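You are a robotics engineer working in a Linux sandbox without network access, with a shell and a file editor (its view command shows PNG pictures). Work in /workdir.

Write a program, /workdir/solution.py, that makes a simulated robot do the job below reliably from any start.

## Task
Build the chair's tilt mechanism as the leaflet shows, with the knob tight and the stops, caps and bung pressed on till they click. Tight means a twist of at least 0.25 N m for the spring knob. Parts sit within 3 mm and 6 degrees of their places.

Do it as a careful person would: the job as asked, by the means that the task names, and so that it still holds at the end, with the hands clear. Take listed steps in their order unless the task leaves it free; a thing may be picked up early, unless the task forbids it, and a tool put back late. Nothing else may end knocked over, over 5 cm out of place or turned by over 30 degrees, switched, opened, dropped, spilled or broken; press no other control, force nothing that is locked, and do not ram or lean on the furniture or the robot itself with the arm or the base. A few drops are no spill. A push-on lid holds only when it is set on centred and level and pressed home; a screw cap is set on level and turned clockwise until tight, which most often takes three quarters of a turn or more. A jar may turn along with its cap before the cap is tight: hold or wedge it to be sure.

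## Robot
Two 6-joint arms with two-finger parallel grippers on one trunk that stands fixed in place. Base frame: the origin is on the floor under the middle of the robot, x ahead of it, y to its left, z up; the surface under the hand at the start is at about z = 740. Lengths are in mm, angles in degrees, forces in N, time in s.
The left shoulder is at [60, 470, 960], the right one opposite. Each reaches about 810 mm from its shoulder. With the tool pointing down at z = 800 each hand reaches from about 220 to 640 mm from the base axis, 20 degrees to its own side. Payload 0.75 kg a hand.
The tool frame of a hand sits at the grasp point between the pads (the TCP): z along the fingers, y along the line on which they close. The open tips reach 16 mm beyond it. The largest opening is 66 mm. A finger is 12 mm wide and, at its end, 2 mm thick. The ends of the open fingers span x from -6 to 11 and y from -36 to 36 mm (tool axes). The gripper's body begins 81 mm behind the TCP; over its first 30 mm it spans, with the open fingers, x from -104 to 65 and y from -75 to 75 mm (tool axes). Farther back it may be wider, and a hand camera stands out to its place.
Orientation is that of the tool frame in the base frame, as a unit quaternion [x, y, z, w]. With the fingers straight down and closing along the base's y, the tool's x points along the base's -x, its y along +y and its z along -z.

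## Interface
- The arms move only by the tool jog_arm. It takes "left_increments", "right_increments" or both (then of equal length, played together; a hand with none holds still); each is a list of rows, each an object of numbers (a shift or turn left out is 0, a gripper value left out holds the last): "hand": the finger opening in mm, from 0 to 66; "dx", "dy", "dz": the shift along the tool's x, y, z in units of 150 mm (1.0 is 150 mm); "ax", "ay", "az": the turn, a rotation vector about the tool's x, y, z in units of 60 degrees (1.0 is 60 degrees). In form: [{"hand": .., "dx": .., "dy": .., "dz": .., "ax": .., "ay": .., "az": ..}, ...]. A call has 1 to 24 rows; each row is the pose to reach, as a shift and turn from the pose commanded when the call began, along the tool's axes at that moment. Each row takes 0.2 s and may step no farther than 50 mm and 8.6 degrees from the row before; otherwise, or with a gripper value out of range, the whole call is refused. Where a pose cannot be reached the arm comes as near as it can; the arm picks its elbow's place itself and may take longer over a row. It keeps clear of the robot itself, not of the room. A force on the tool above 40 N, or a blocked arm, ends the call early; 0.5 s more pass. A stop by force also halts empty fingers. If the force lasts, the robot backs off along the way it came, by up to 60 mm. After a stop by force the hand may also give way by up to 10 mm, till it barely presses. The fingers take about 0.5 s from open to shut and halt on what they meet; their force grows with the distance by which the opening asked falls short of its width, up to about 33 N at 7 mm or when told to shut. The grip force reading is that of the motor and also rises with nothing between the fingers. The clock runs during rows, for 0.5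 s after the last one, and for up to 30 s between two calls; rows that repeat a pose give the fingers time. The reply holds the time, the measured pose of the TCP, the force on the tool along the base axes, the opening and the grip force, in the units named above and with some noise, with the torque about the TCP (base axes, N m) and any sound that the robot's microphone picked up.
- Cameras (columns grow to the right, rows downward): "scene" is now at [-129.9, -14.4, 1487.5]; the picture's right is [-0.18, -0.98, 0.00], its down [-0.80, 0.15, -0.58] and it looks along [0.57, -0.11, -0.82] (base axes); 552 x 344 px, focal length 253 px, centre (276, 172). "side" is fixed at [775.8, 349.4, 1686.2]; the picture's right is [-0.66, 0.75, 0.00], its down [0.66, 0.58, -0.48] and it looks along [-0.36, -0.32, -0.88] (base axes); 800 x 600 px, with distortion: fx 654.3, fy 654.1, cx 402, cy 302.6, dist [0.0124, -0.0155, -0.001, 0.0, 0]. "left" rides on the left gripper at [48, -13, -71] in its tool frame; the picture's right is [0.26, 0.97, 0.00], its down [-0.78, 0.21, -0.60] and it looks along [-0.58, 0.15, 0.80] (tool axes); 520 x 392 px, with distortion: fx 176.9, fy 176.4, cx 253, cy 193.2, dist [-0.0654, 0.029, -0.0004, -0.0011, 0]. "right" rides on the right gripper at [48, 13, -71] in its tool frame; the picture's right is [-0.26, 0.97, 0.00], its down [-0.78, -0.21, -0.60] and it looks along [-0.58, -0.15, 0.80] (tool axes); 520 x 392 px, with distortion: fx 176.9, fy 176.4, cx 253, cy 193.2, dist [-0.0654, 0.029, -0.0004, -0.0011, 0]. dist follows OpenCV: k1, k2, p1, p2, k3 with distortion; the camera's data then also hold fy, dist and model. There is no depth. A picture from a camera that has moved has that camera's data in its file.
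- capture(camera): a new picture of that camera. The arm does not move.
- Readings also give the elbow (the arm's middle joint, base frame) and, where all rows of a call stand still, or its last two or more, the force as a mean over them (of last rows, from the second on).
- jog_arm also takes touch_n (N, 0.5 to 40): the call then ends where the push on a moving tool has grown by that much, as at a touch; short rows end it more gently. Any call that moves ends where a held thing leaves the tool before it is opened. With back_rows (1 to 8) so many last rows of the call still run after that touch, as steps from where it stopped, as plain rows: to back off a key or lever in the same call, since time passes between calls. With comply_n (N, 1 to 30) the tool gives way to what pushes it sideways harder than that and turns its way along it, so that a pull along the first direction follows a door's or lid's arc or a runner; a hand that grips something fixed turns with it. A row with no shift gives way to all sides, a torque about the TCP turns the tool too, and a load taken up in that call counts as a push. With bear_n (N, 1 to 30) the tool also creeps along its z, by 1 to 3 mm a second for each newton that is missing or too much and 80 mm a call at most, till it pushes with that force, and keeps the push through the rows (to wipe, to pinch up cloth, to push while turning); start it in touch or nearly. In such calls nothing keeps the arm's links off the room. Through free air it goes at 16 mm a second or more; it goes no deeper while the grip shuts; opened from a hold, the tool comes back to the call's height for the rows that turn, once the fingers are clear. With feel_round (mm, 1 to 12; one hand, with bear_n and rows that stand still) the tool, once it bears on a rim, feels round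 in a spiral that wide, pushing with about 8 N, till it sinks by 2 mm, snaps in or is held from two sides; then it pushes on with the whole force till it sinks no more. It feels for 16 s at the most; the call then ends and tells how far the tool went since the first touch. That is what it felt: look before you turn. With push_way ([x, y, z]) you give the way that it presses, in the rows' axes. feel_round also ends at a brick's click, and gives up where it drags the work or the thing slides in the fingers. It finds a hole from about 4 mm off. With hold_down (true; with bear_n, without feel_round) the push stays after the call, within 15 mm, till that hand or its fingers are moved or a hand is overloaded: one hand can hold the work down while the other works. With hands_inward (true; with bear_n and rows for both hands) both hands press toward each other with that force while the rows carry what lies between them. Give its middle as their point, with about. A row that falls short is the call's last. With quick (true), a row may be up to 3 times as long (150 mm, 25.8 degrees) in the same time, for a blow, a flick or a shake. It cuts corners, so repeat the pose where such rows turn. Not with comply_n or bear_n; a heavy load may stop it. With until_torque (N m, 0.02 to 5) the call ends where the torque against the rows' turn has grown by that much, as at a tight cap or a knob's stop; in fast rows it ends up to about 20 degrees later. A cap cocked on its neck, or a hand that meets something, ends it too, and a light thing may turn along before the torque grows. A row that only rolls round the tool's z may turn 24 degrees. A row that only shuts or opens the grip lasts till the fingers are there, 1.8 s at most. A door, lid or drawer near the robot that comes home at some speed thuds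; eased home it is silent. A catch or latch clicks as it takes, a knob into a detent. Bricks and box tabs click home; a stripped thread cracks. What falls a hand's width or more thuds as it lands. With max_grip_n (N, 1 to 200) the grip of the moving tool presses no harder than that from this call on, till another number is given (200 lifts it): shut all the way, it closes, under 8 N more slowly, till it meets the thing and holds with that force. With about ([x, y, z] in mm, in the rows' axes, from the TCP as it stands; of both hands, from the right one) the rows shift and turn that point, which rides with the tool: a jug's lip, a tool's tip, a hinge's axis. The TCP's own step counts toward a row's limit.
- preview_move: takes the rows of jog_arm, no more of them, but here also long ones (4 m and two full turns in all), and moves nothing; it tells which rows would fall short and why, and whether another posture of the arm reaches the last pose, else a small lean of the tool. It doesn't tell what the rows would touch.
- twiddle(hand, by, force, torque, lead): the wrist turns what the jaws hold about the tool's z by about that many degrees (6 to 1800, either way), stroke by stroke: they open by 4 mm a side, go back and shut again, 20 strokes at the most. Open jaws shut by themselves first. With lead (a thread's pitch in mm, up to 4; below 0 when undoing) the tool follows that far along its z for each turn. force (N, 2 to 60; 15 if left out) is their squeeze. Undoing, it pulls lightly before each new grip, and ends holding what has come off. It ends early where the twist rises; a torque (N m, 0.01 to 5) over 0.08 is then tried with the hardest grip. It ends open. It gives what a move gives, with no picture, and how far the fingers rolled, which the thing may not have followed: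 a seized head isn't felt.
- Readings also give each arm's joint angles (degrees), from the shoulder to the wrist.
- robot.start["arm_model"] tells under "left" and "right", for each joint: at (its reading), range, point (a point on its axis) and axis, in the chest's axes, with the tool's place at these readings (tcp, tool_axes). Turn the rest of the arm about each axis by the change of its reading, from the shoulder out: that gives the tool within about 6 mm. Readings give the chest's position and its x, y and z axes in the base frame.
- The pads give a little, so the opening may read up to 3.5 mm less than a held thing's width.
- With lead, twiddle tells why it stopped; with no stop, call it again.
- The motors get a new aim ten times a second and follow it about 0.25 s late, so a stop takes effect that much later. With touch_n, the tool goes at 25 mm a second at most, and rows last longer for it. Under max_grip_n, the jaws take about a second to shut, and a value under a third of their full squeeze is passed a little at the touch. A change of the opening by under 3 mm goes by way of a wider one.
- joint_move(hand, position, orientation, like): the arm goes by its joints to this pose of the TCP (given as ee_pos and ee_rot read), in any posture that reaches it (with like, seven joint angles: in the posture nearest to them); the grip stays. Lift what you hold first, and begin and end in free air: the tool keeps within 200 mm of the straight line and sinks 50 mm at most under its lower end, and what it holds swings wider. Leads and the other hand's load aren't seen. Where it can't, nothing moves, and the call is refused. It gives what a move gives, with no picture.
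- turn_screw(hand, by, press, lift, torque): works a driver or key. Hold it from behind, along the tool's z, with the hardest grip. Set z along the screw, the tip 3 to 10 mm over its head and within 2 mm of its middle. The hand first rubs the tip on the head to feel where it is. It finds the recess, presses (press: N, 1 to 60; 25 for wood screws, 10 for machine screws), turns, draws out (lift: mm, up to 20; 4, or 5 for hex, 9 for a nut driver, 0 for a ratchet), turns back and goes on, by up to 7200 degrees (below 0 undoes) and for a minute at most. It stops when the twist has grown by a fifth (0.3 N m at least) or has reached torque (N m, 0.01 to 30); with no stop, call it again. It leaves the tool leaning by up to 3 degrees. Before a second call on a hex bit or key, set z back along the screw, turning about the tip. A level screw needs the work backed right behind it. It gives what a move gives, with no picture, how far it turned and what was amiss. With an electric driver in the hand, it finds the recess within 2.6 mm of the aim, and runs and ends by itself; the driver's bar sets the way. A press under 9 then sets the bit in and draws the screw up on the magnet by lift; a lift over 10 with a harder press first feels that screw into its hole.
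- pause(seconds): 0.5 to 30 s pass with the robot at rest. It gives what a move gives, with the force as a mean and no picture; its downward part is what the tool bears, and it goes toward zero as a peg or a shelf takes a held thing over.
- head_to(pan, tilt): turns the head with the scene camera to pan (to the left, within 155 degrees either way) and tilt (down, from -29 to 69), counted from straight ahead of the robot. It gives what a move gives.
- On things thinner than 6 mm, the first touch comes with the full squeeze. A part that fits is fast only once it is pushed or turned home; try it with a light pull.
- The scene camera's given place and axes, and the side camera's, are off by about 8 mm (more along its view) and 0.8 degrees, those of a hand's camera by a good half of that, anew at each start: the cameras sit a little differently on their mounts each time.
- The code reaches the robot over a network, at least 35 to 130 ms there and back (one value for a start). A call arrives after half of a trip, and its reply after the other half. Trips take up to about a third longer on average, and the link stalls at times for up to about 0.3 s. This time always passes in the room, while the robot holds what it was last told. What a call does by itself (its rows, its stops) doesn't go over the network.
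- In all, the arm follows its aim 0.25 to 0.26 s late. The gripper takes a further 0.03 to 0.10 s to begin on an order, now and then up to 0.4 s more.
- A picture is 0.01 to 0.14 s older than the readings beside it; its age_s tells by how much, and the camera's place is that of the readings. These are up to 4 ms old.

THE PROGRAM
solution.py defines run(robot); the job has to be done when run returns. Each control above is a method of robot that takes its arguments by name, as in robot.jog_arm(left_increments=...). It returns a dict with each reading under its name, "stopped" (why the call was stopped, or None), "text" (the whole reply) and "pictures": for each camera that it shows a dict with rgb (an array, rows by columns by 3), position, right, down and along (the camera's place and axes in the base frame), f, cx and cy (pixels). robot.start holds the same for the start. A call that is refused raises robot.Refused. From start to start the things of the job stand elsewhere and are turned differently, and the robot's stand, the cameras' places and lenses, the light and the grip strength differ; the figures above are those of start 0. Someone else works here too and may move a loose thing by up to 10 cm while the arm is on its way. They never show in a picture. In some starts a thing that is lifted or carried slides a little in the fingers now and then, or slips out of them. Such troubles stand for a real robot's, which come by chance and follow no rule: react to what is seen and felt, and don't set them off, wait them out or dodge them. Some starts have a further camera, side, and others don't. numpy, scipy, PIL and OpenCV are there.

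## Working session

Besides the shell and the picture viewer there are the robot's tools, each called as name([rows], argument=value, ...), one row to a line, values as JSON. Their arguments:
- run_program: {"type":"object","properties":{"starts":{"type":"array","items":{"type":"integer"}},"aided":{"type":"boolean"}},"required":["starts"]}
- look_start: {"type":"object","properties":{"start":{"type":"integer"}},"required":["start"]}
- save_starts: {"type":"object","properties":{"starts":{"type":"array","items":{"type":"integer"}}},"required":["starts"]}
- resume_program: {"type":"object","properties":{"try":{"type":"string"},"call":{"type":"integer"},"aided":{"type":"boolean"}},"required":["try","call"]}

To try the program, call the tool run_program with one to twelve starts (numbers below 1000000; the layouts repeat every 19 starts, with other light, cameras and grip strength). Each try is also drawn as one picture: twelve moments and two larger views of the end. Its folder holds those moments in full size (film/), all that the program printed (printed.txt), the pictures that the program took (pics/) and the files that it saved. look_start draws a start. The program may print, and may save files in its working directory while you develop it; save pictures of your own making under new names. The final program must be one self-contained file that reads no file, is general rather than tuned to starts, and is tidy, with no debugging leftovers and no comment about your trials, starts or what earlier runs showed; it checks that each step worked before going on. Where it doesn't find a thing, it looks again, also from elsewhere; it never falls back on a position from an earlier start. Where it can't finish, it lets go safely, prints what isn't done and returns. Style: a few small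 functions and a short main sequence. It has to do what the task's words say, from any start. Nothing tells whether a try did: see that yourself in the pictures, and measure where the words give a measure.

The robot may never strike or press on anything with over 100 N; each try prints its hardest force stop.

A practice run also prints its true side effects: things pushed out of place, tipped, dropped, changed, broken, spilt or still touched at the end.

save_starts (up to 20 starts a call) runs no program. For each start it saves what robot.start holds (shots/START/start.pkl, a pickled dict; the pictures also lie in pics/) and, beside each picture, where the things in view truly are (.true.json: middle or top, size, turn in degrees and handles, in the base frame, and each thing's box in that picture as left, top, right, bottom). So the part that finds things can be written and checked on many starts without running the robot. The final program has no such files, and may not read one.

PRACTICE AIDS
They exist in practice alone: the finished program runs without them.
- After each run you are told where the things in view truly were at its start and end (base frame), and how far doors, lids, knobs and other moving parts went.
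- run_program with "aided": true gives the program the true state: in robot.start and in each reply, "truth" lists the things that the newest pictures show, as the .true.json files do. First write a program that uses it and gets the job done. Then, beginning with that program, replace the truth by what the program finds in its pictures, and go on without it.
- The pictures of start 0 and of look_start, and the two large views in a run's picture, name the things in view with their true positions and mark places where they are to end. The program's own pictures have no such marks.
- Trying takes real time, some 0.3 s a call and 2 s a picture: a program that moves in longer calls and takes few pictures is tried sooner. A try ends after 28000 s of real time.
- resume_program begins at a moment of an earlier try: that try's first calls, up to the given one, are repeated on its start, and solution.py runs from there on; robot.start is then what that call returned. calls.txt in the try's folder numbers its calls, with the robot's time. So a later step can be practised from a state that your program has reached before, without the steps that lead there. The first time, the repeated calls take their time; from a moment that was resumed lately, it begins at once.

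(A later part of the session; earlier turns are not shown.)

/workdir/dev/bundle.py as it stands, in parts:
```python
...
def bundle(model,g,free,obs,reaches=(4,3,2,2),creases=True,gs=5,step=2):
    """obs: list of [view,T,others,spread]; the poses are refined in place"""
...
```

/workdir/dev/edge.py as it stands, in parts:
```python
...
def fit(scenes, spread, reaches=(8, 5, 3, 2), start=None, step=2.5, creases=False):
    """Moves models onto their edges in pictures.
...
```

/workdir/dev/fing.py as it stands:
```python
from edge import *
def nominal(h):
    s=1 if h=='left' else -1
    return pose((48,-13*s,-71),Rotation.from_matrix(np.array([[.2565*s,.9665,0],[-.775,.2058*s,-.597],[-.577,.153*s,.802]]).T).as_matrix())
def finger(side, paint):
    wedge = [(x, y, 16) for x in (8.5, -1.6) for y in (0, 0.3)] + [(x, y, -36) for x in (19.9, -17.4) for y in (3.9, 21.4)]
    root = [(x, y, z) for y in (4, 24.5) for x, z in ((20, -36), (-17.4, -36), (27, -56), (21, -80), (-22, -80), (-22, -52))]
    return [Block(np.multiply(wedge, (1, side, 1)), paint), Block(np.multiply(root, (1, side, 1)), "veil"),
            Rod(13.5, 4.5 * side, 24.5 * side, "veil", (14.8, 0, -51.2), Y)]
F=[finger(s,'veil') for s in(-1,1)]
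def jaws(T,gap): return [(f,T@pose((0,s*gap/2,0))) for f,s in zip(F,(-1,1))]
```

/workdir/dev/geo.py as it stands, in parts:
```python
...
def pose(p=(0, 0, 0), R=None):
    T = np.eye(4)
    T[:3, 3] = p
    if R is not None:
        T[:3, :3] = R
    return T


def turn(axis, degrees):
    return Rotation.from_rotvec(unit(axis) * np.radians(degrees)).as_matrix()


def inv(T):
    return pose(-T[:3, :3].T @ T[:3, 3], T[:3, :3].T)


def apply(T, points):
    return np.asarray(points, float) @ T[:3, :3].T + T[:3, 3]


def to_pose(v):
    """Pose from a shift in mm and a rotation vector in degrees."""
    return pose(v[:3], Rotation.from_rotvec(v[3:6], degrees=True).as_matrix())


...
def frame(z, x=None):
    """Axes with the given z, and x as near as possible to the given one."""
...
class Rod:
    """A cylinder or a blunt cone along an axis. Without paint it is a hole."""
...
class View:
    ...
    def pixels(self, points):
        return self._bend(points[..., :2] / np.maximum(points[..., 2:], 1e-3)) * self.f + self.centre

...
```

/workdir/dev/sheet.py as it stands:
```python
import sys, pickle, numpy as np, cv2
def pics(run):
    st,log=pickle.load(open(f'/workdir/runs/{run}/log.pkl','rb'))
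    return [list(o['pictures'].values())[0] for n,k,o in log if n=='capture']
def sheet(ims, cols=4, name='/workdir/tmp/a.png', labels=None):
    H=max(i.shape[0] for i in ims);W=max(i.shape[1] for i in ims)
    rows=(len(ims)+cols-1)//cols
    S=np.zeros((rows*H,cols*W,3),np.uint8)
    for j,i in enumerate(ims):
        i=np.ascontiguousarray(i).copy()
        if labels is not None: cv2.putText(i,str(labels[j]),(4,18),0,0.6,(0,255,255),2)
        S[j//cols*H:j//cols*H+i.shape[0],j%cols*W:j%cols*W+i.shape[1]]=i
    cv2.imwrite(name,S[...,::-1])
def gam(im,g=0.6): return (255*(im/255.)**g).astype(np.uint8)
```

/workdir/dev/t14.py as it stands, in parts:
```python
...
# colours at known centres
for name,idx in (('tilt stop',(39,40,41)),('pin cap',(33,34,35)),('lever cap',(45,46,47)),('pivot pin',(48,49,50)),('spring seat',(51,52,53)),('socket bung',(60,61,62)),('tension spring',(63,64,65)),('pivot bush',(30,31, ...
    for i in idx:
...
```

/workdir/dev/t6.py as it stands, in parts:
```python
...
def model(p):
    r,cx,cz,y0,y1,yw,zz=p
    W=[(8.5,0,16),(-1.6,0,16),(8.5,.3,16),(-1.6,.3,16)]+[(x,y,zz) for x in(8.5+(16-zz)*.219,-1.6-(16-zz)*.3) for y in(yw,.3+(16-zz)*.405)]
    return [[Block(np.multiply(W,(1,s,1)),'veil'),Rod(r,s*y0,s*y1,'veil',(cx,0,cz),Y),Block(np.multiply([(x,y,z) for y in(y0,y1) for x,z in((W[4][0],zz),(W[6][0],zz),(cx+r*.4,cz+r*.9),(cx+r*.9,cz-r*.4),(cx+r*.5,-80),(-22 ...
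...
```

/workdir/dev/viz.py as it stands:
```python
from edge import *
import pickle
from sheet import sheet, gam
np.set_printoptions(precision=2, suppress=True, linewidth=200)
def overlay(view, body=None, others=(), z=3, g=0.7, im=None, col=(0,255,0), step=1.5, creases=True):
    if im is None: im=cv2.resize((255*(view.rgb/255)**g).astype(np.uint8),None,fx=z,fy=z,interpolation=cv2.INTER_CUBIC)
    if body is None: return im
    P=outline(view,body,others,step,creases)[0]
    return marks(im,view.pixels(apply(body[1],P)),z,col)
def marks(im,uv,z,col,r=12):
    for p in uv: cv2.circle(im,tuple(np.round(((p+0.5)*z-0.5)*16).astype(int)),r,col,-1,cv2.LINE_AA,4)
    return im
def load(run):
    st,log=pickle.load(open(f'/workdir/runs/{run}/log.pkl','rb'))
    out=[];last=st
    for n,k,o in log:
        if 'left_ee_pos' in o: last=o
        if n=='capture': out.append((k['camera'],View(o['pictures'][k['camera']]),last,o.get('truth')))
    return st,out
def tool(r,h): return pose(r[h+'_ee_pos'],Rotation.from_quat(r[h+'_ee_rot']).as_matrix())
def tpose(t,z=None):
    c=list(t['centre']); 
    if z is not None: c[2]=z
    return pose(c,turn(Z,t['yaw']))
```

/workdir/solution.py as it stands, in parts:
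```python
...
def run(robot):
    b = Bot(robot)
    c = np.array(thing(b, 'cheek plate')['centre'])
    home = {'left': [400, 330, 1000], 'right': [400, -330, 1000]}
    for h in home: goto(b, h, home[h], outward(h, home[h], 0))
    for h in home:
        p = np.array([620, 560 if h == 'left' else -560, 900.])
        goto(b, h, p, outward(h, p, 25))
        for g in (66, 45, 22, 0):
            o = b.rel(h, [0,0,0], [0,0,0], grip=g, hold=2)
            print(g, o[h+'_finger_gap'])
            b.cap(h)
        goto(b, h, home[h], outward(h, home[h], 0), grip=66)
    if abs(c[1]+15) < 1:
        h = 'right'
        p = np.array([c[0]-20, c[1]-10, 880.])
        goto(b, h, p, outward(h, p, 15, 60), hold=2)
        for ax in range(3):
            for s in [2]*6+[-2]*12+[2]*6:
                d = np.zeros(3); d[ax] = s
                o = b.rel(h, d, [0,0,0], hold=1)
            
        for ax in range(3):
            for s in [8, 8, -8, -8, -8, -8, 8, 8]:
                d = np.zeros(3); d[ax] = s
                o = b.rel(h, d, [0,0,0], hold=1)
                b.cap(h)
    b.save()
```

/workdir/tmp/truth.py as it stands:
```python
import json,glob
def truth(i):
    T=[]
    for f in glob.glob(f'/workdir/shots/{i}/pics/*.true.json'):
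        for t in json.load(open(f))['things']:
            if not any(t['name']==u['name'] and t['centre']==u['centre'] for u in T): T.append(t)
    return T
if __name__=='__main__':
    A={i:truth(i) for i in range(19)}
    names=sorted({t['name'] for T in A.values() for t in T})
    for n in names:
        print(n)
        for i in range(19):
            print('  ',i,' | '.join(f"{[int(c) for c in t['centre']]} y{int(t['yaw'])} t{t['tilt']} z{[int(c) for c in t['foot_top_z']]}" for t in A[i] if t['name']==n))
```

```bash
cd /workdir/dev; sed -i 's/^HUES = .*/HUES = {"yellow": (0.16, -1.0), "red": (1.1, -0.08), "blue": (-0.35, 0.5), "orange": (0.83, -0.66),/; s/^        "green": .*/        "green": (-0.65, -0.34), "brass": (0.2, -0.75)}/' edge.py
cat > t15.py <<'E'
from bundle import *
import sys
M=pickle.load(open('mounts.pkl','rb'));st,V=load('003_start15');CAM=pickle.load(open('cam15.pkl','rb'))
def J(i): return jaws(inv(M['15',V[i][0]]),66)
def do(model,g,free,W,idx,creases=False,crop=60,rounds=2,z=4,sp=(3,3,3,.5,.5,.5)):
    obs=[]
    for i in idx:
        T=inv(CAM[i])@W;S=model(**g)
        x,_,c=fit([(V[i][1],S,lambda x:T@to_pose(x),lambda x:J(i))],sp,(10,6,4,3),step=1.5,creases=creases)
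        print(i,x,c);obs.append([V[i][1],T@to_pose(x),J(i),sp,i])
    for _ in range(rounds): g=bundle(model,g,free,obs,(3,2,2),creases,step=1)
    ims=[]
    for v,T,o,_,i in obs:
        im=overlay(v,(model(**g),T),o,z,step=1.5);c=(v.pixels(T[:3,3])*z).astype(int)
        im=np.pad(im,((crop*z,)*2,(crop*z,)*2,(0,0)));ims.append(im[c[1]:c[1]+2*crop*z,c[0]:c[0]+2*crop*z])
    return g,ims
def bush(rf,rs,lf,L,rb): return [Rod(rf,0,lf,'white'),Rod(rs,lf,L,'white'),Rod(rb,0,L,None)]
def cap(r,L,rb,paint,ch=.8): return [Rod((r-ch,r),0,ch,paint),Rod(r,ch,L,paint),Rod(rb,4,L,None)]
if __name__=='__main__':
  A=[]
  g,ims=do(bush,dict(rf=11.7,rs=8,lf=8,L=22,rb=4.5),['rf','rs','lf','L','rb'],pose((379,322,776),frame(-Y)),(30,31,32,39,40,41,33),True,30);A+=ims[:4]
  g,ims=do(bush,dict(rf=11.7,rs=8,lf=8,L=22,rb=4.5),['rf','rs','lf','L','rb'],pose((345,-274,776),frame(Y)),(42,43,44),True,30);A+=ims
  g,ims=do(lambda **k:cap(paint='red',**k),dict(r=10,L=18,rb=4.5),['r','L','rb'],pose((381,403,776),frame(-Y)),(33,34,35,32,36),True,30);A+=ims
  g,ims=do(lambda **k:cap(paint='blue',**k),dict(r=8,L=18,rb=4),['r','L','rb'],pose((345,-358,776),frame(Y)),(45,46,47),True,30);A+=ims
  g,ims=do(lambda r,L:[Rod(r,0,L-1,'yellow'),Rod((r,r-1),L-1,L,'yellow')],dict(r=8.5,L=12),['r','L'],pose((341,334,752)),(39,40,41,30,31,32,33,35),False,30);A+=ims[:4]
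  g,ims=do(lambda r,t,rb,L,rh:[Rod(r,0,t,'brass'),Rod(rb,t,L,'brass'),Rod(rh,0,L,None)],dict(r=18.3,t=4,rb=9.5,L=12,rh=5.5),['r','t','rb','rh'],pose((420,-260,760)),(51,52,53,42,45),True,30);A+=ims[:4]
  g,ims=do(lambda r,t,rh:[Rod(r,0,t,'white'),Rod(rh,0,t,None)],dict(r=18,t=5,rh=5.5),['r','rh'],pose((420,-402,762)),(54,55,56),True,30);A+=ims
  g,ims=do(lambda r,L,rh:[Rod(r,0,L,'green'),Rod(rh,0,L,None)],dict(r=15.3,L=44,rh=11),['r','rh'],pose((585,-368,740)),(63,64,65),True,30);A+=ims
  sheet(A,6)
E
python t15.py
```

```text
30 [-3.26  0.37 -0.52 -0.07  0.01 -0.  ] [(88, 92)]
31 [-2.6  -0.94  0.11 -0.03 -0.21 -0.  ] [(101, 131)]
32 [-3.28  1.04  0.75  0.14 -0.18 -0.  ] [(108, 146)]
39 [-1.63 -2.11 -0.27 -0.36 -0.01 -0.  ] [(87, 103)]
40 [-2.39 -1.79  0.1  -0.16 -0.01 -0.  ] [(100, 124)]
41 [-3.38 -0.99  0.03 -0.06  0.04  0.  ] [(89, 113)]
33 [-3.12 -1.58 -0.48 -0.22 -0.2   0.  ] [(97, 128)]
rf=11.85(0.12) rs=7.84(0.09) lf=8.10(0.12) L=21.93(0.21) rb=4.26(0.27) | median 0.24
rf=11.87(0.12) rs=7.83(0.09) lf=8.09(0.12) L=21.90(0.21) rb=4.08(0.27) | median 0.23
42 [ 0.07 -0.2   0.1   0.1  -0.13 -0.  ] [(103, 126)]
43 [ 0.4   0.44  0.71  0.04 -0.05  0.  ] [(112, 137)]
44 [ 1.05 -0.28 -0.08  0.13 -0.14  0.  ] [(102, 130)]
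rf=11.87(0.18) rs=7.87(0.14) lf=7.85(0.19) L=21.85(0.32) rb=5.70(0.51) | median 0.23
rf=11.88(0.18) rs=7.86(0.14) lf=7.84(0.18) L=21.84(0.32) rb=5.55(0.55) | median 0.22
33 [-3.26 -3.19 -0.34 -0.05 -0.17  0.  ] [(74, 76)]
34 [-3.88 -4.65  1.22 -0.03  0.04 -0.  ] [(86, 128)]
35 [-3.71 -5.82 -1.4   0.07 -0.05 -0.  ] [(107, 121)]
32 [-3.5  -2.88 -1.67 -0.01  0.06 -0.  ] [(114, 128)]
36 [-1.21 -4.14 -0.85  0.01  0.08  0.  ] [(99, 113)]
r=10.17(0.10) L=17.28(0.19) rb=5.32(0.19) | median 0.17
r=10.16(0.10) L=17.25(0.19) rb=5.32(0.19) | median 0.16
45 [ 1.32  4.26  1.61  0.13 -0.09 -0.  ] [(65, 84)]
46 [ 0.02  0.66  1.81 -0.01 -0.    0.  ] [(61, 93)]
47 [ 0.59  3.71  2.39  0.08 -0.1   0.  ] [(66, 106)]
r=8.06(0.12) L=16.67(0.27) rb=-0.09(5.00) | median 0.23
r=8.07(0.12) L=16.58(0.27) rb=-0.09(5.00) | median 0.22
39 [-2.03 -0.06 -1.6  -0.07 -0.06 -0.  ] [(72, 73)]
40 [-2.71 -0.11 -0.23 -0.04 -0.08 -0.  ] [(68, 74)]
41 [-2.81 -0.7  -2.08  0.03 -0.08  0.  ] [(69, 74)]
30 [-2.12 -0.49 -0.73  0.02 -0.01 -0.  ] [(31, 33)]
31 [-2.37 -0.52  0.68 -0.05  0.08  0.  ] [(59, 63)]
32 [-2.77 -0.32 -1.94  0.07 -0.04  0.  ] [(71, 75)]
33 [-2.79  0.38 -0.29 -0.01  0.04 -0.  ] [(47, 48)]
35 [-1.9  -0.18  2.18 -0.06 -0.08  0.  ] [(56, 62)]
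r=8.65(0.09) L=10.55(0.46) | median 0.18
r=8.66(0.09) L=10.31(0.47) | median 0.17
51 [-0.24  0.04  3.91 -0.01  0.04 -0.  ] [(114, 189)]
52 [ 0.66  0.96  3.66 -0.01  0.01 -0.  ] [(88, 175)]
53 [ 0.86 -0.53  3.9   0.11 -0.11  0.  ] [(115, 189)]
42 [-2.95  0.06  3.88  0.12 -0.26 -0.  ] [(118, 185)]
45 [-0.47  0.81 -0.81  0.01 -0.11 -0.  ] [(75, 134)]
r=18.13(0.19) t=6.81(0.24) rb=10.14(0.13) rh=5.33(0.10) | median 0.31
r=18.36(0.19) t=6.88(0.24) rb=10.29(0.13) rh=5.41(0.10) | median 0.3
54 [-0.45  0.83  1.38  0.03 -0.   -0.  ] [(101, 124)]
55 [-0.02  1.67  1.39 -0.03 -0.09  0.  ] [(101, 110)]
56 [ 0.44  0.36  1.52 -0.01  0.01 -0.  ] [(106, 119)]
r=18.23(0.26) rh=5.81(0.12) | median 0.2
r=18.45(0.26) rh=5.88(0.12) | median 0.2
63 [ 1.78  1.34 -2.23  0.43 -0.78  0.  ] [(103, 151)]
64 [ 1.02  0.48 -1.68 -0.82 -0.57 -0.  ] [(124, 156)]
65 [ 0.86  1.88 -1.37  0.8  -0.16  0.  ] [(105, 150)]
r=15.57(0.20) rh=11.83(0.15) | median 0.24
r=15.83(0.19) rh=12.03(0.15) | median 0.22
```

View /workdir/tmp/a.png

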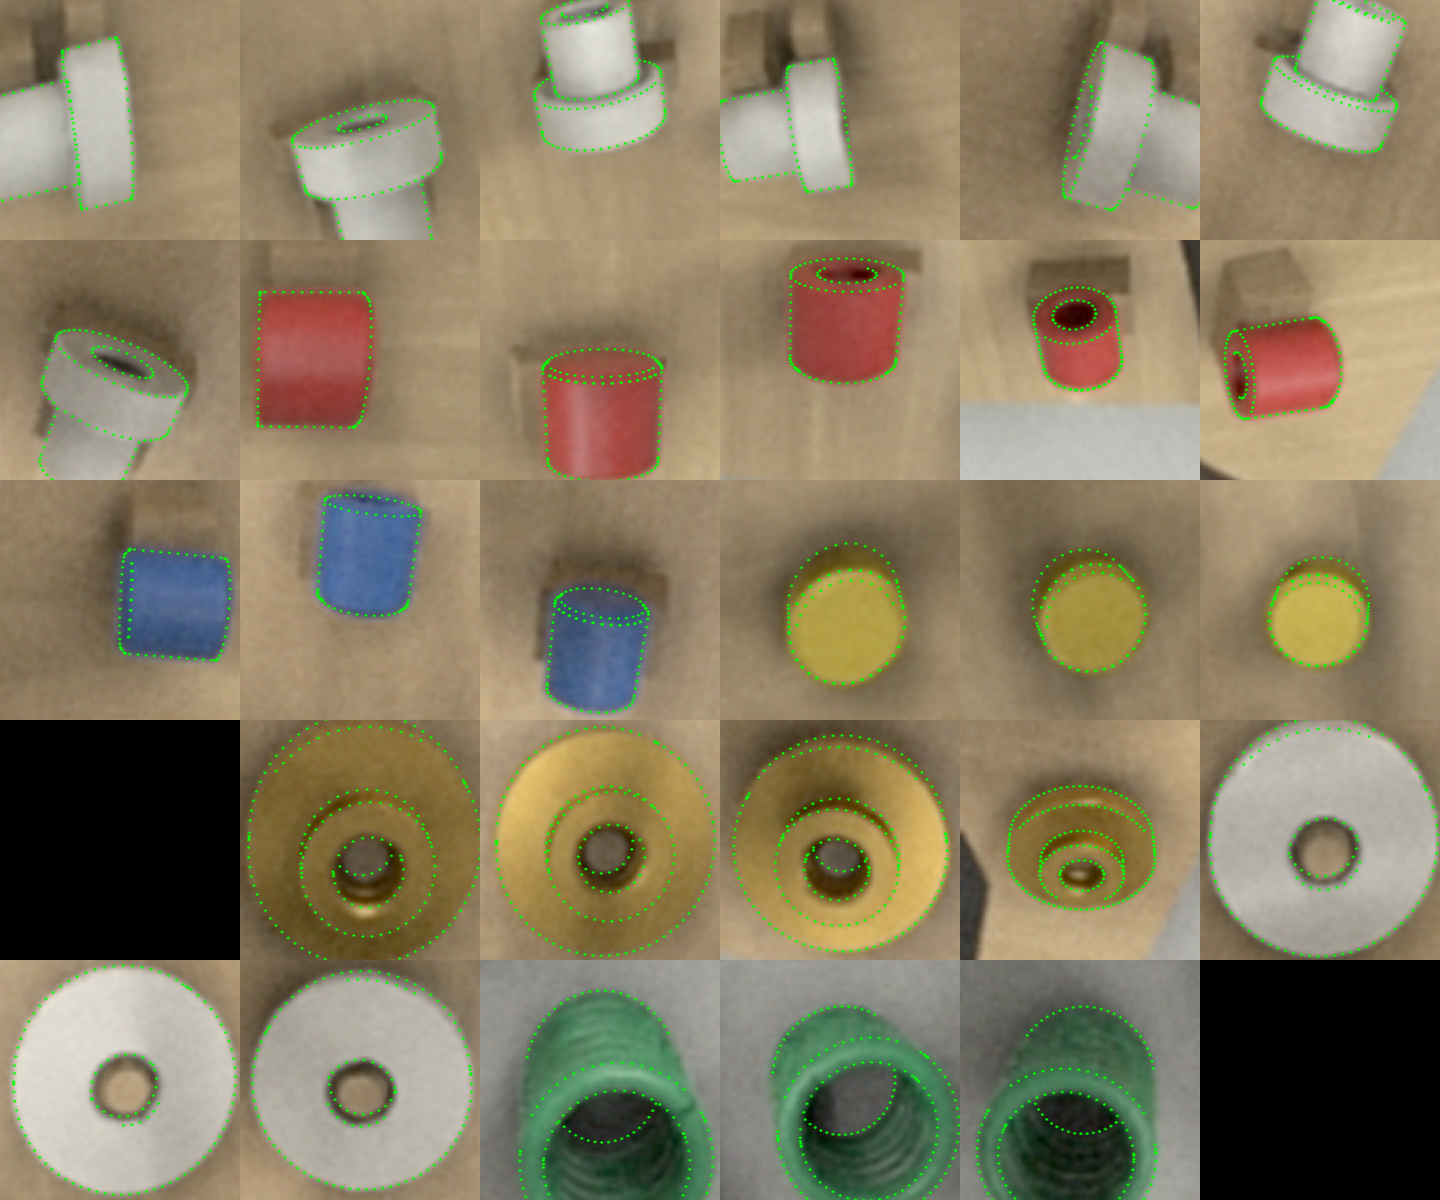

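```bash
cd /workdir/dev; cat > t16.py <<'E'
from t15 import *
def rocker(w,w2,y0,y1,y2,zb,zt,ft,fb,br,bw,sy,sr,si,sh,hy,hr,ly,lz,lw,pr):
    return [box((-w,w),(y0,y1),(zb,zt),'steel'),box((-w2,w2),(y1,y2),(fb,ft),'steel'),Rod(br,-bw,bw,'steel',axis=X),Rod(sr,zt,sh,'steel',(0,sy,0)),
            Rod(si,zt,sh,None,(0,sy,0)),Rod(hr,fb,ft,None,(0,hy,0)),box((-w,w),(ly-lw,ly+lw),(lz-lw,lz+lw),None),Rod(pr,-bw,bw,None,axis=X)]
gr=dict(w=28,w2=27,y0=-76,y1=-13,y2=110,zb=-14,zt=14,ft=-4,fb=-14,br=13,bw=30,sy=-48,sr=18,si=14,sh=36,hy=56,hr=6,ly=-50,lz=0,lw=4.5,pr=5.3)
A=[]
g,ims=do(rocker,gr,[k for k in gr if k not in('zb',)],pose((549,329-17,774),turn(Z,-1)),(27,28,29,30,33,34),True,130,rounds=3,z=3,sp=(4,4,4,1,1,1));A+=ims
sheet(A,3)
A=[]
def pin(rh,lh,r,L,ch): return [Rod(rh,0,lh,'brass'),Rod(r,lh,L-ch,'brass'),Rod((r,r-1.5),L-ch,L,'brass')]
g,ims=do(pin,dict(rh=9.5,lh=12,r=5,L=137,ch=3),['rh','lh','r','L'],pose((270,-333-68.5,776),frame(Y)),(48,49,50,45,46,47),True,150,rounds=3,z=2,sp=(4,4,4,1,1,1));A+=ims
def lever(r,rc,c0,c1,p0,L,pw,pt): return [Rod(r,0,p0,'steel'),Rod(rc,c0,c1,'steel'),box((-pt,pt),(-pw,pw),(p0,L),'dark')]
g,ims=do(lever,dict(r=4,rc=7,c0=68,c1=72,p0=150,L=198,pw=16,pt=7),['r','rc','c0','c1','p0','L','pw','pt'],pose((304,334-99,776),frame(Y,Z)),(36,37,38,39,40,41,34,35),True,150,rounds=3,z=2,sp=(4,4,4,1,1,1));A+=ims
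sheet(A,4,'/workdir/tmp/b.png')
E
python t16.py
```

```text
27 [-0.52  0.53 -0.35 -0.29 -2.08 -0.01] [(220, 879)]
28 [-2.85 -4.9  -5.84 -2.62  1.17 -0.29] [(287, 634)]
29 [-4.28  2.4  -0.93 -1.04  0.1  -0.06] [(266, 531)]
30 [-7.19 -0.99  0.95 -1.34  0.41 -2.65] [(294, 627)]
33 [-0.86  1.26 -2.14 -1.    0.13  0.42] [(240, 580)]
34 [-0.92  0.02 -4.75 -0.15  0.1  -0.11] [(215, 423)]
w=30.38(0.25) w2=26.25(0.20) y0=-73.89(1.13) y1=-12.46(0.17) y2=111.59(0.84) zt=13.89(0.26) ft=-6.58(0.28) fb=-13.64(0.28) br=13.99(0.17) bw=29.30(0.24) sy=-51.48(0.43) sr=17.78(0.18) si=14.35(0.14) sh=36.23(0.37) hy=56.66(0.45) hr=5.66(0.12) ly=-51.69(0.55) lz=0.16(0.53) lw=4.09(0.32) pr=5.17(0.16) | median 0.2
w=30.44(0.25) w2=26.24(0.20) y0=-69.52(1.23) y1=-12.45(0.17) y2=111.92(0.84) zt=14.04(0.25) ft=-6.59(0.28) fb=-13.65(0.28) br=14.02(0.16) bw=29.34(0.24) sy=-51.71(0.43) sr=17.95(0.18) si=14.14(0.14) sh=36.19(0.37) hy=56.78(0.45) hr=5.77(0.11) ly=-52.67(0.65) lz=-0.03(0.47) lw=3.50(0.38) pr=5.16(0.17) | median 0.18
w=30.59(0.25) w2=26.31(0.20) y0=-63.72(1.06) y1=-12.45(0.17) y2=112.06(0.83) zt=14.14(0.25) ft=-6.65(0.27) fb=-13.72(0.27) br=14.07(0.16) bw=29.48(0.24) sy=-52.04(0.43) sr=18.19(0.17) si=14.15(0.13) sh=36.06(0.37) hy=56.93(0.45) hr=5.80(0.11) ly=-53.01(0.60) lz=0.09(0.48) lw=3.50(0.36) pr=5.16(0.17) | median 0.18
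48 [ 1.51  3.65  1.66 -0.1  -0.37 -0.  ] [(199, 251)]
49 [ 0.77  3.52  1.83 -0.85  0.01  0.  ] [(217, 260)]
50 [ 1.2   3.72  1.24 -0.01 -0.57 -0.  ] [(174, 246)]
45 [0. 0. 0. 0. 0. 0.] [(0, 0)]
46 [ 0.1   3.45  4.55 -0.22 -0.43  0.  ] [(156, 186)]
47 [ 1.12  0.03  0.79 -0.71 -0.58 -0.  ] [(128, 171)]
rh=9.61(0.13) lh=15.06(0.23) r=4.89(0.06) L=137.43(1.69) | median 0.2
rh=9.56(0.13) lh=15.46(0.22) r=4.88(0.06) L=137.65(1.68) | median 0.19
rh=9.57(0.13) lh=15.44(0.22) r=4.88(0.06) L=137.73(1.68) | median 0.19
36 [-9.55  0.33  3.31 -1.04 -0.11 -0.21] [(218, 398)]
37 [-11.2   -3.02  -1.01  -0.94  -0.43  -0.  ] [(198, 305)]
38 [-11.    -0.61   6.68  -0.11  -0.09   0.34] [(264, 374)]
39 [-4.67 -2.49  4.16 -1.1  -1.2   0.14] [(172, 246)]
40 [-8.19 -4.69 -1.   -0.74 -0.56 -0.08] [(211, 295)]
41 [-3.06 -4.28  1.41 -0.7  -0.84  0.86] [(118, 205)]
34 [-5.98 -7.16 -0.48 -1.55 -0.06  0.96] [(145, 253)]
35 [-12.88  -8.43   3.95   0.58  -1.98  -2.41] [(175, 252)]
r=3.48(0.04) rc=5.82(0.16) c0=67.59(0.96) c1=71.96(0.96) p0=149.32(1.20) L=198.37(1.56) pw=15.38(0.17) pt=5.73(0.13) | median 0.32
r=3.41(0.04) rc=5.64(0.16) c0=68.10(1.02) c1=72.53(1.01) p0=149.35(1.21) L=197.43(1.55) pw=15.19(0.17) pt=5.62(0.13) | median 0.28
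r=3.40(0.04) rc=5.66(0.16) c0=68.70(1.00) c1=73.16(1.00) p0=149.44(1.21) L=196.90(1.55) pw=15.06(0.17) pt=5.56(0.13) | median 0.27
```

View /workdir/tmp/a.png

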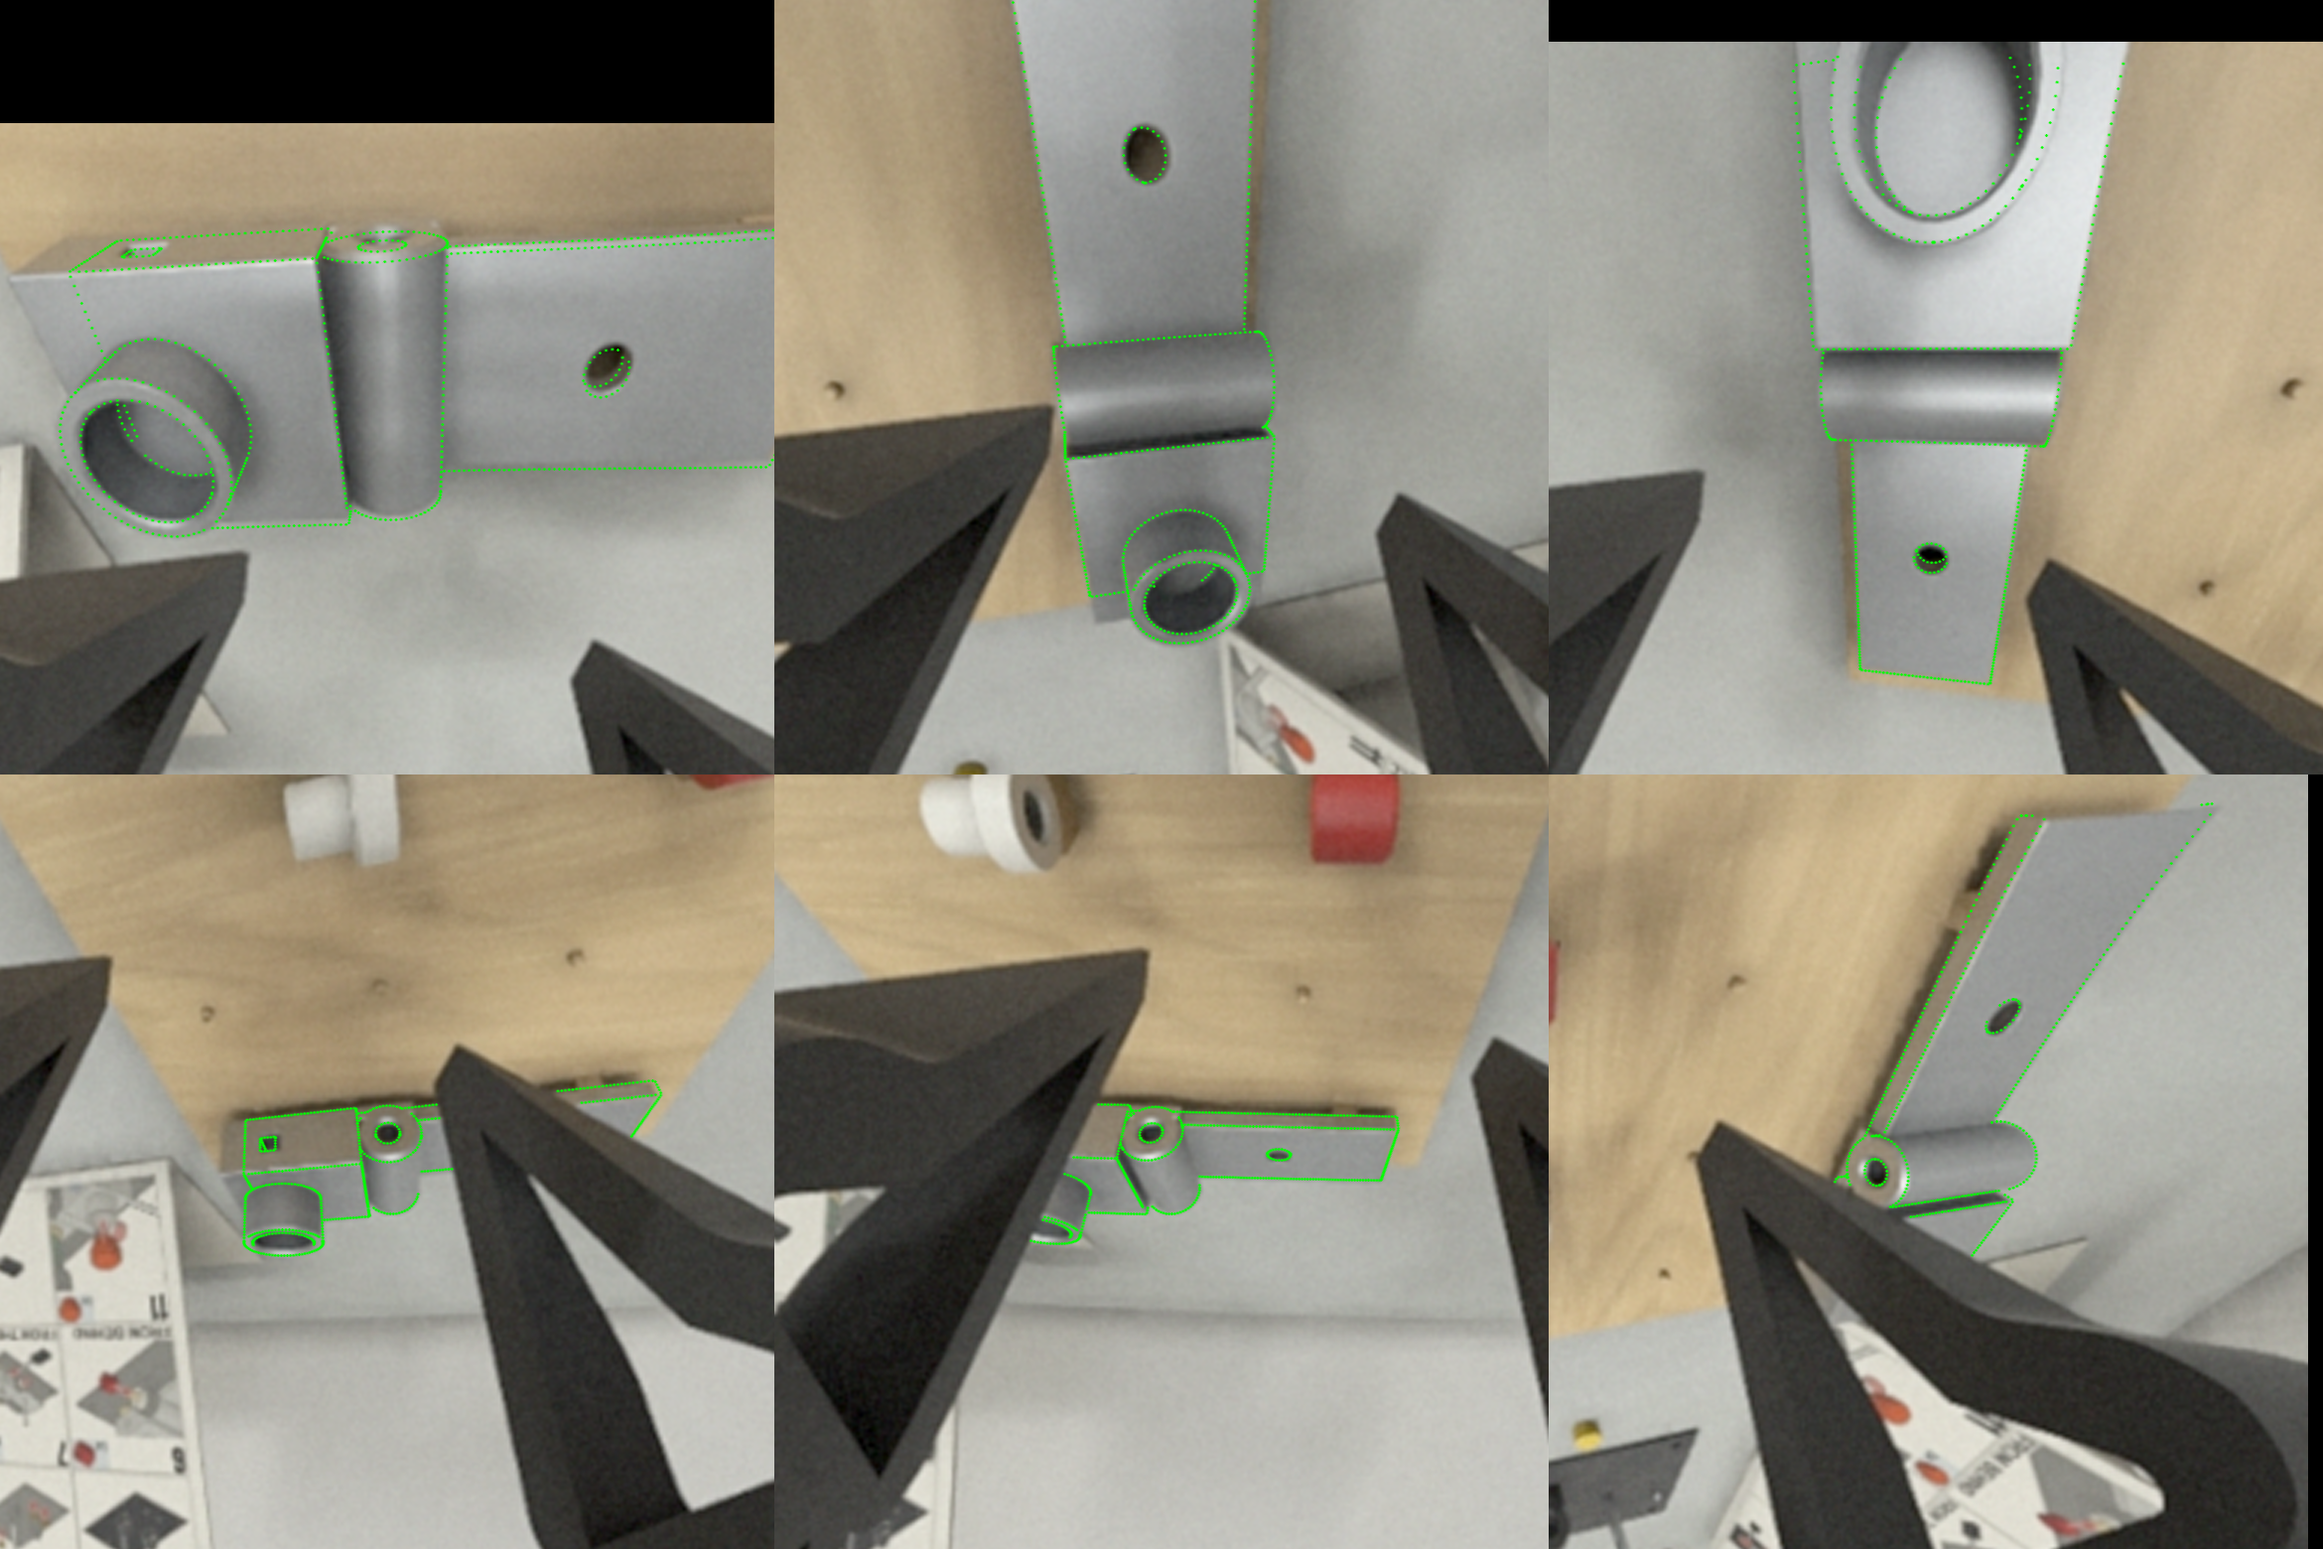

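```bash
cd /workdir/dev; cat > t17.py <<'E'
import sys;sys.path.insert(0,'../tmp')
from truth import truth
from viz import *
ims=[]
for i in range(19):
    T=truth(i);im=np.full((330,620,3),230,np.uint8)
    def px(p): return (int((600-p[1])*.48),int((800-p[0])*.48))
    for t in T:
        c=np.array(t['centre']);n=t['name'];col={'tilt stop':(200,170,0),'tension spring':(0,150,0),'spring knob':(0,0,0),'socket bung':(255,100,0),'pin cap':(255,0,0),'lever cap':(0,0,255)}.get(n,(120,120,120))
        if n in('cheek plate','socket rocker'):
            W=pose(c,turn(Z,t['yaw']));s=np.array(t['size'])/2
            cv2.polylines(im,[np.array([px(apply(W,(a*s[0],b*s[1],0))) for a,b in((1,1),(1,-1),(-1,-1),(-1,1))])],True,col,2)
            if n=='cheek plate': cv2.circle(im,px(apply(W,(0,46,0))),4,col,-1);print(i,c,t['yaw'],end=' | ')
        elif n in('pivot pin','paddle lever'): cv2.line(im,px(c-[0,t['size'][2]/2,0]),px(c+[0,t['size'][2]/2,0]),col,3)
        else:
            cv2.circle(im,px(c),int(t['size'][0]*.24),col,-1)
            if t['tilt']>5 and n in('tilt stop','tension spring','spring knob','socket bung'): cv2.putText(im,str(t['tilt']),px(c+[0,-20,0]),0,.4,col,1)
    cv2.line(im,px((0,0)),px((800,0)),(200,200,200),1);cv2.line(im,px((400,700)),px((400,-700)),(200,200,200),1)
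    cv2.rectangle(im,(0,0),(619,329),(0,0,0),1)
    ims.append(im)
sheet(ims,3,labels=list(range(19)))
E
python t17.py
```

```text
0 [520. -39. 786.] 151.0 | 1 [461.  63. 786.] -142.0 | 2 [ 433. -100.  786.] -81.0 | 3 [442.  25. 786.] -61.0 | 4 [ 362. -168.  786.] 84.0 | 5 [ 415. -112.  786.] -86.0 | 6 [389. -43. 786.] -179.0 | 7 [ 420. -124.  786.] -97.0 | 8 [425.  63. 786.] -178.0 | 9 [532.  -7. 786.] 67.0 | 10 [416. -83. 786.] 106.0 | 11 [508. -51. 786.] -105.0 | 12 [379. -93. 786.] -86.0 | 13 [516.  -8. 786.] 1.0 | 14 [ 413. -197.  786.] 0.0 | 15 [410. -15. 786.] -90.0 | 16 [426. -62. 786.] 178.0 | 17 [476. -82. 786.] 90.0 | 18 [514. -40. 786.] 171.0 | 
```

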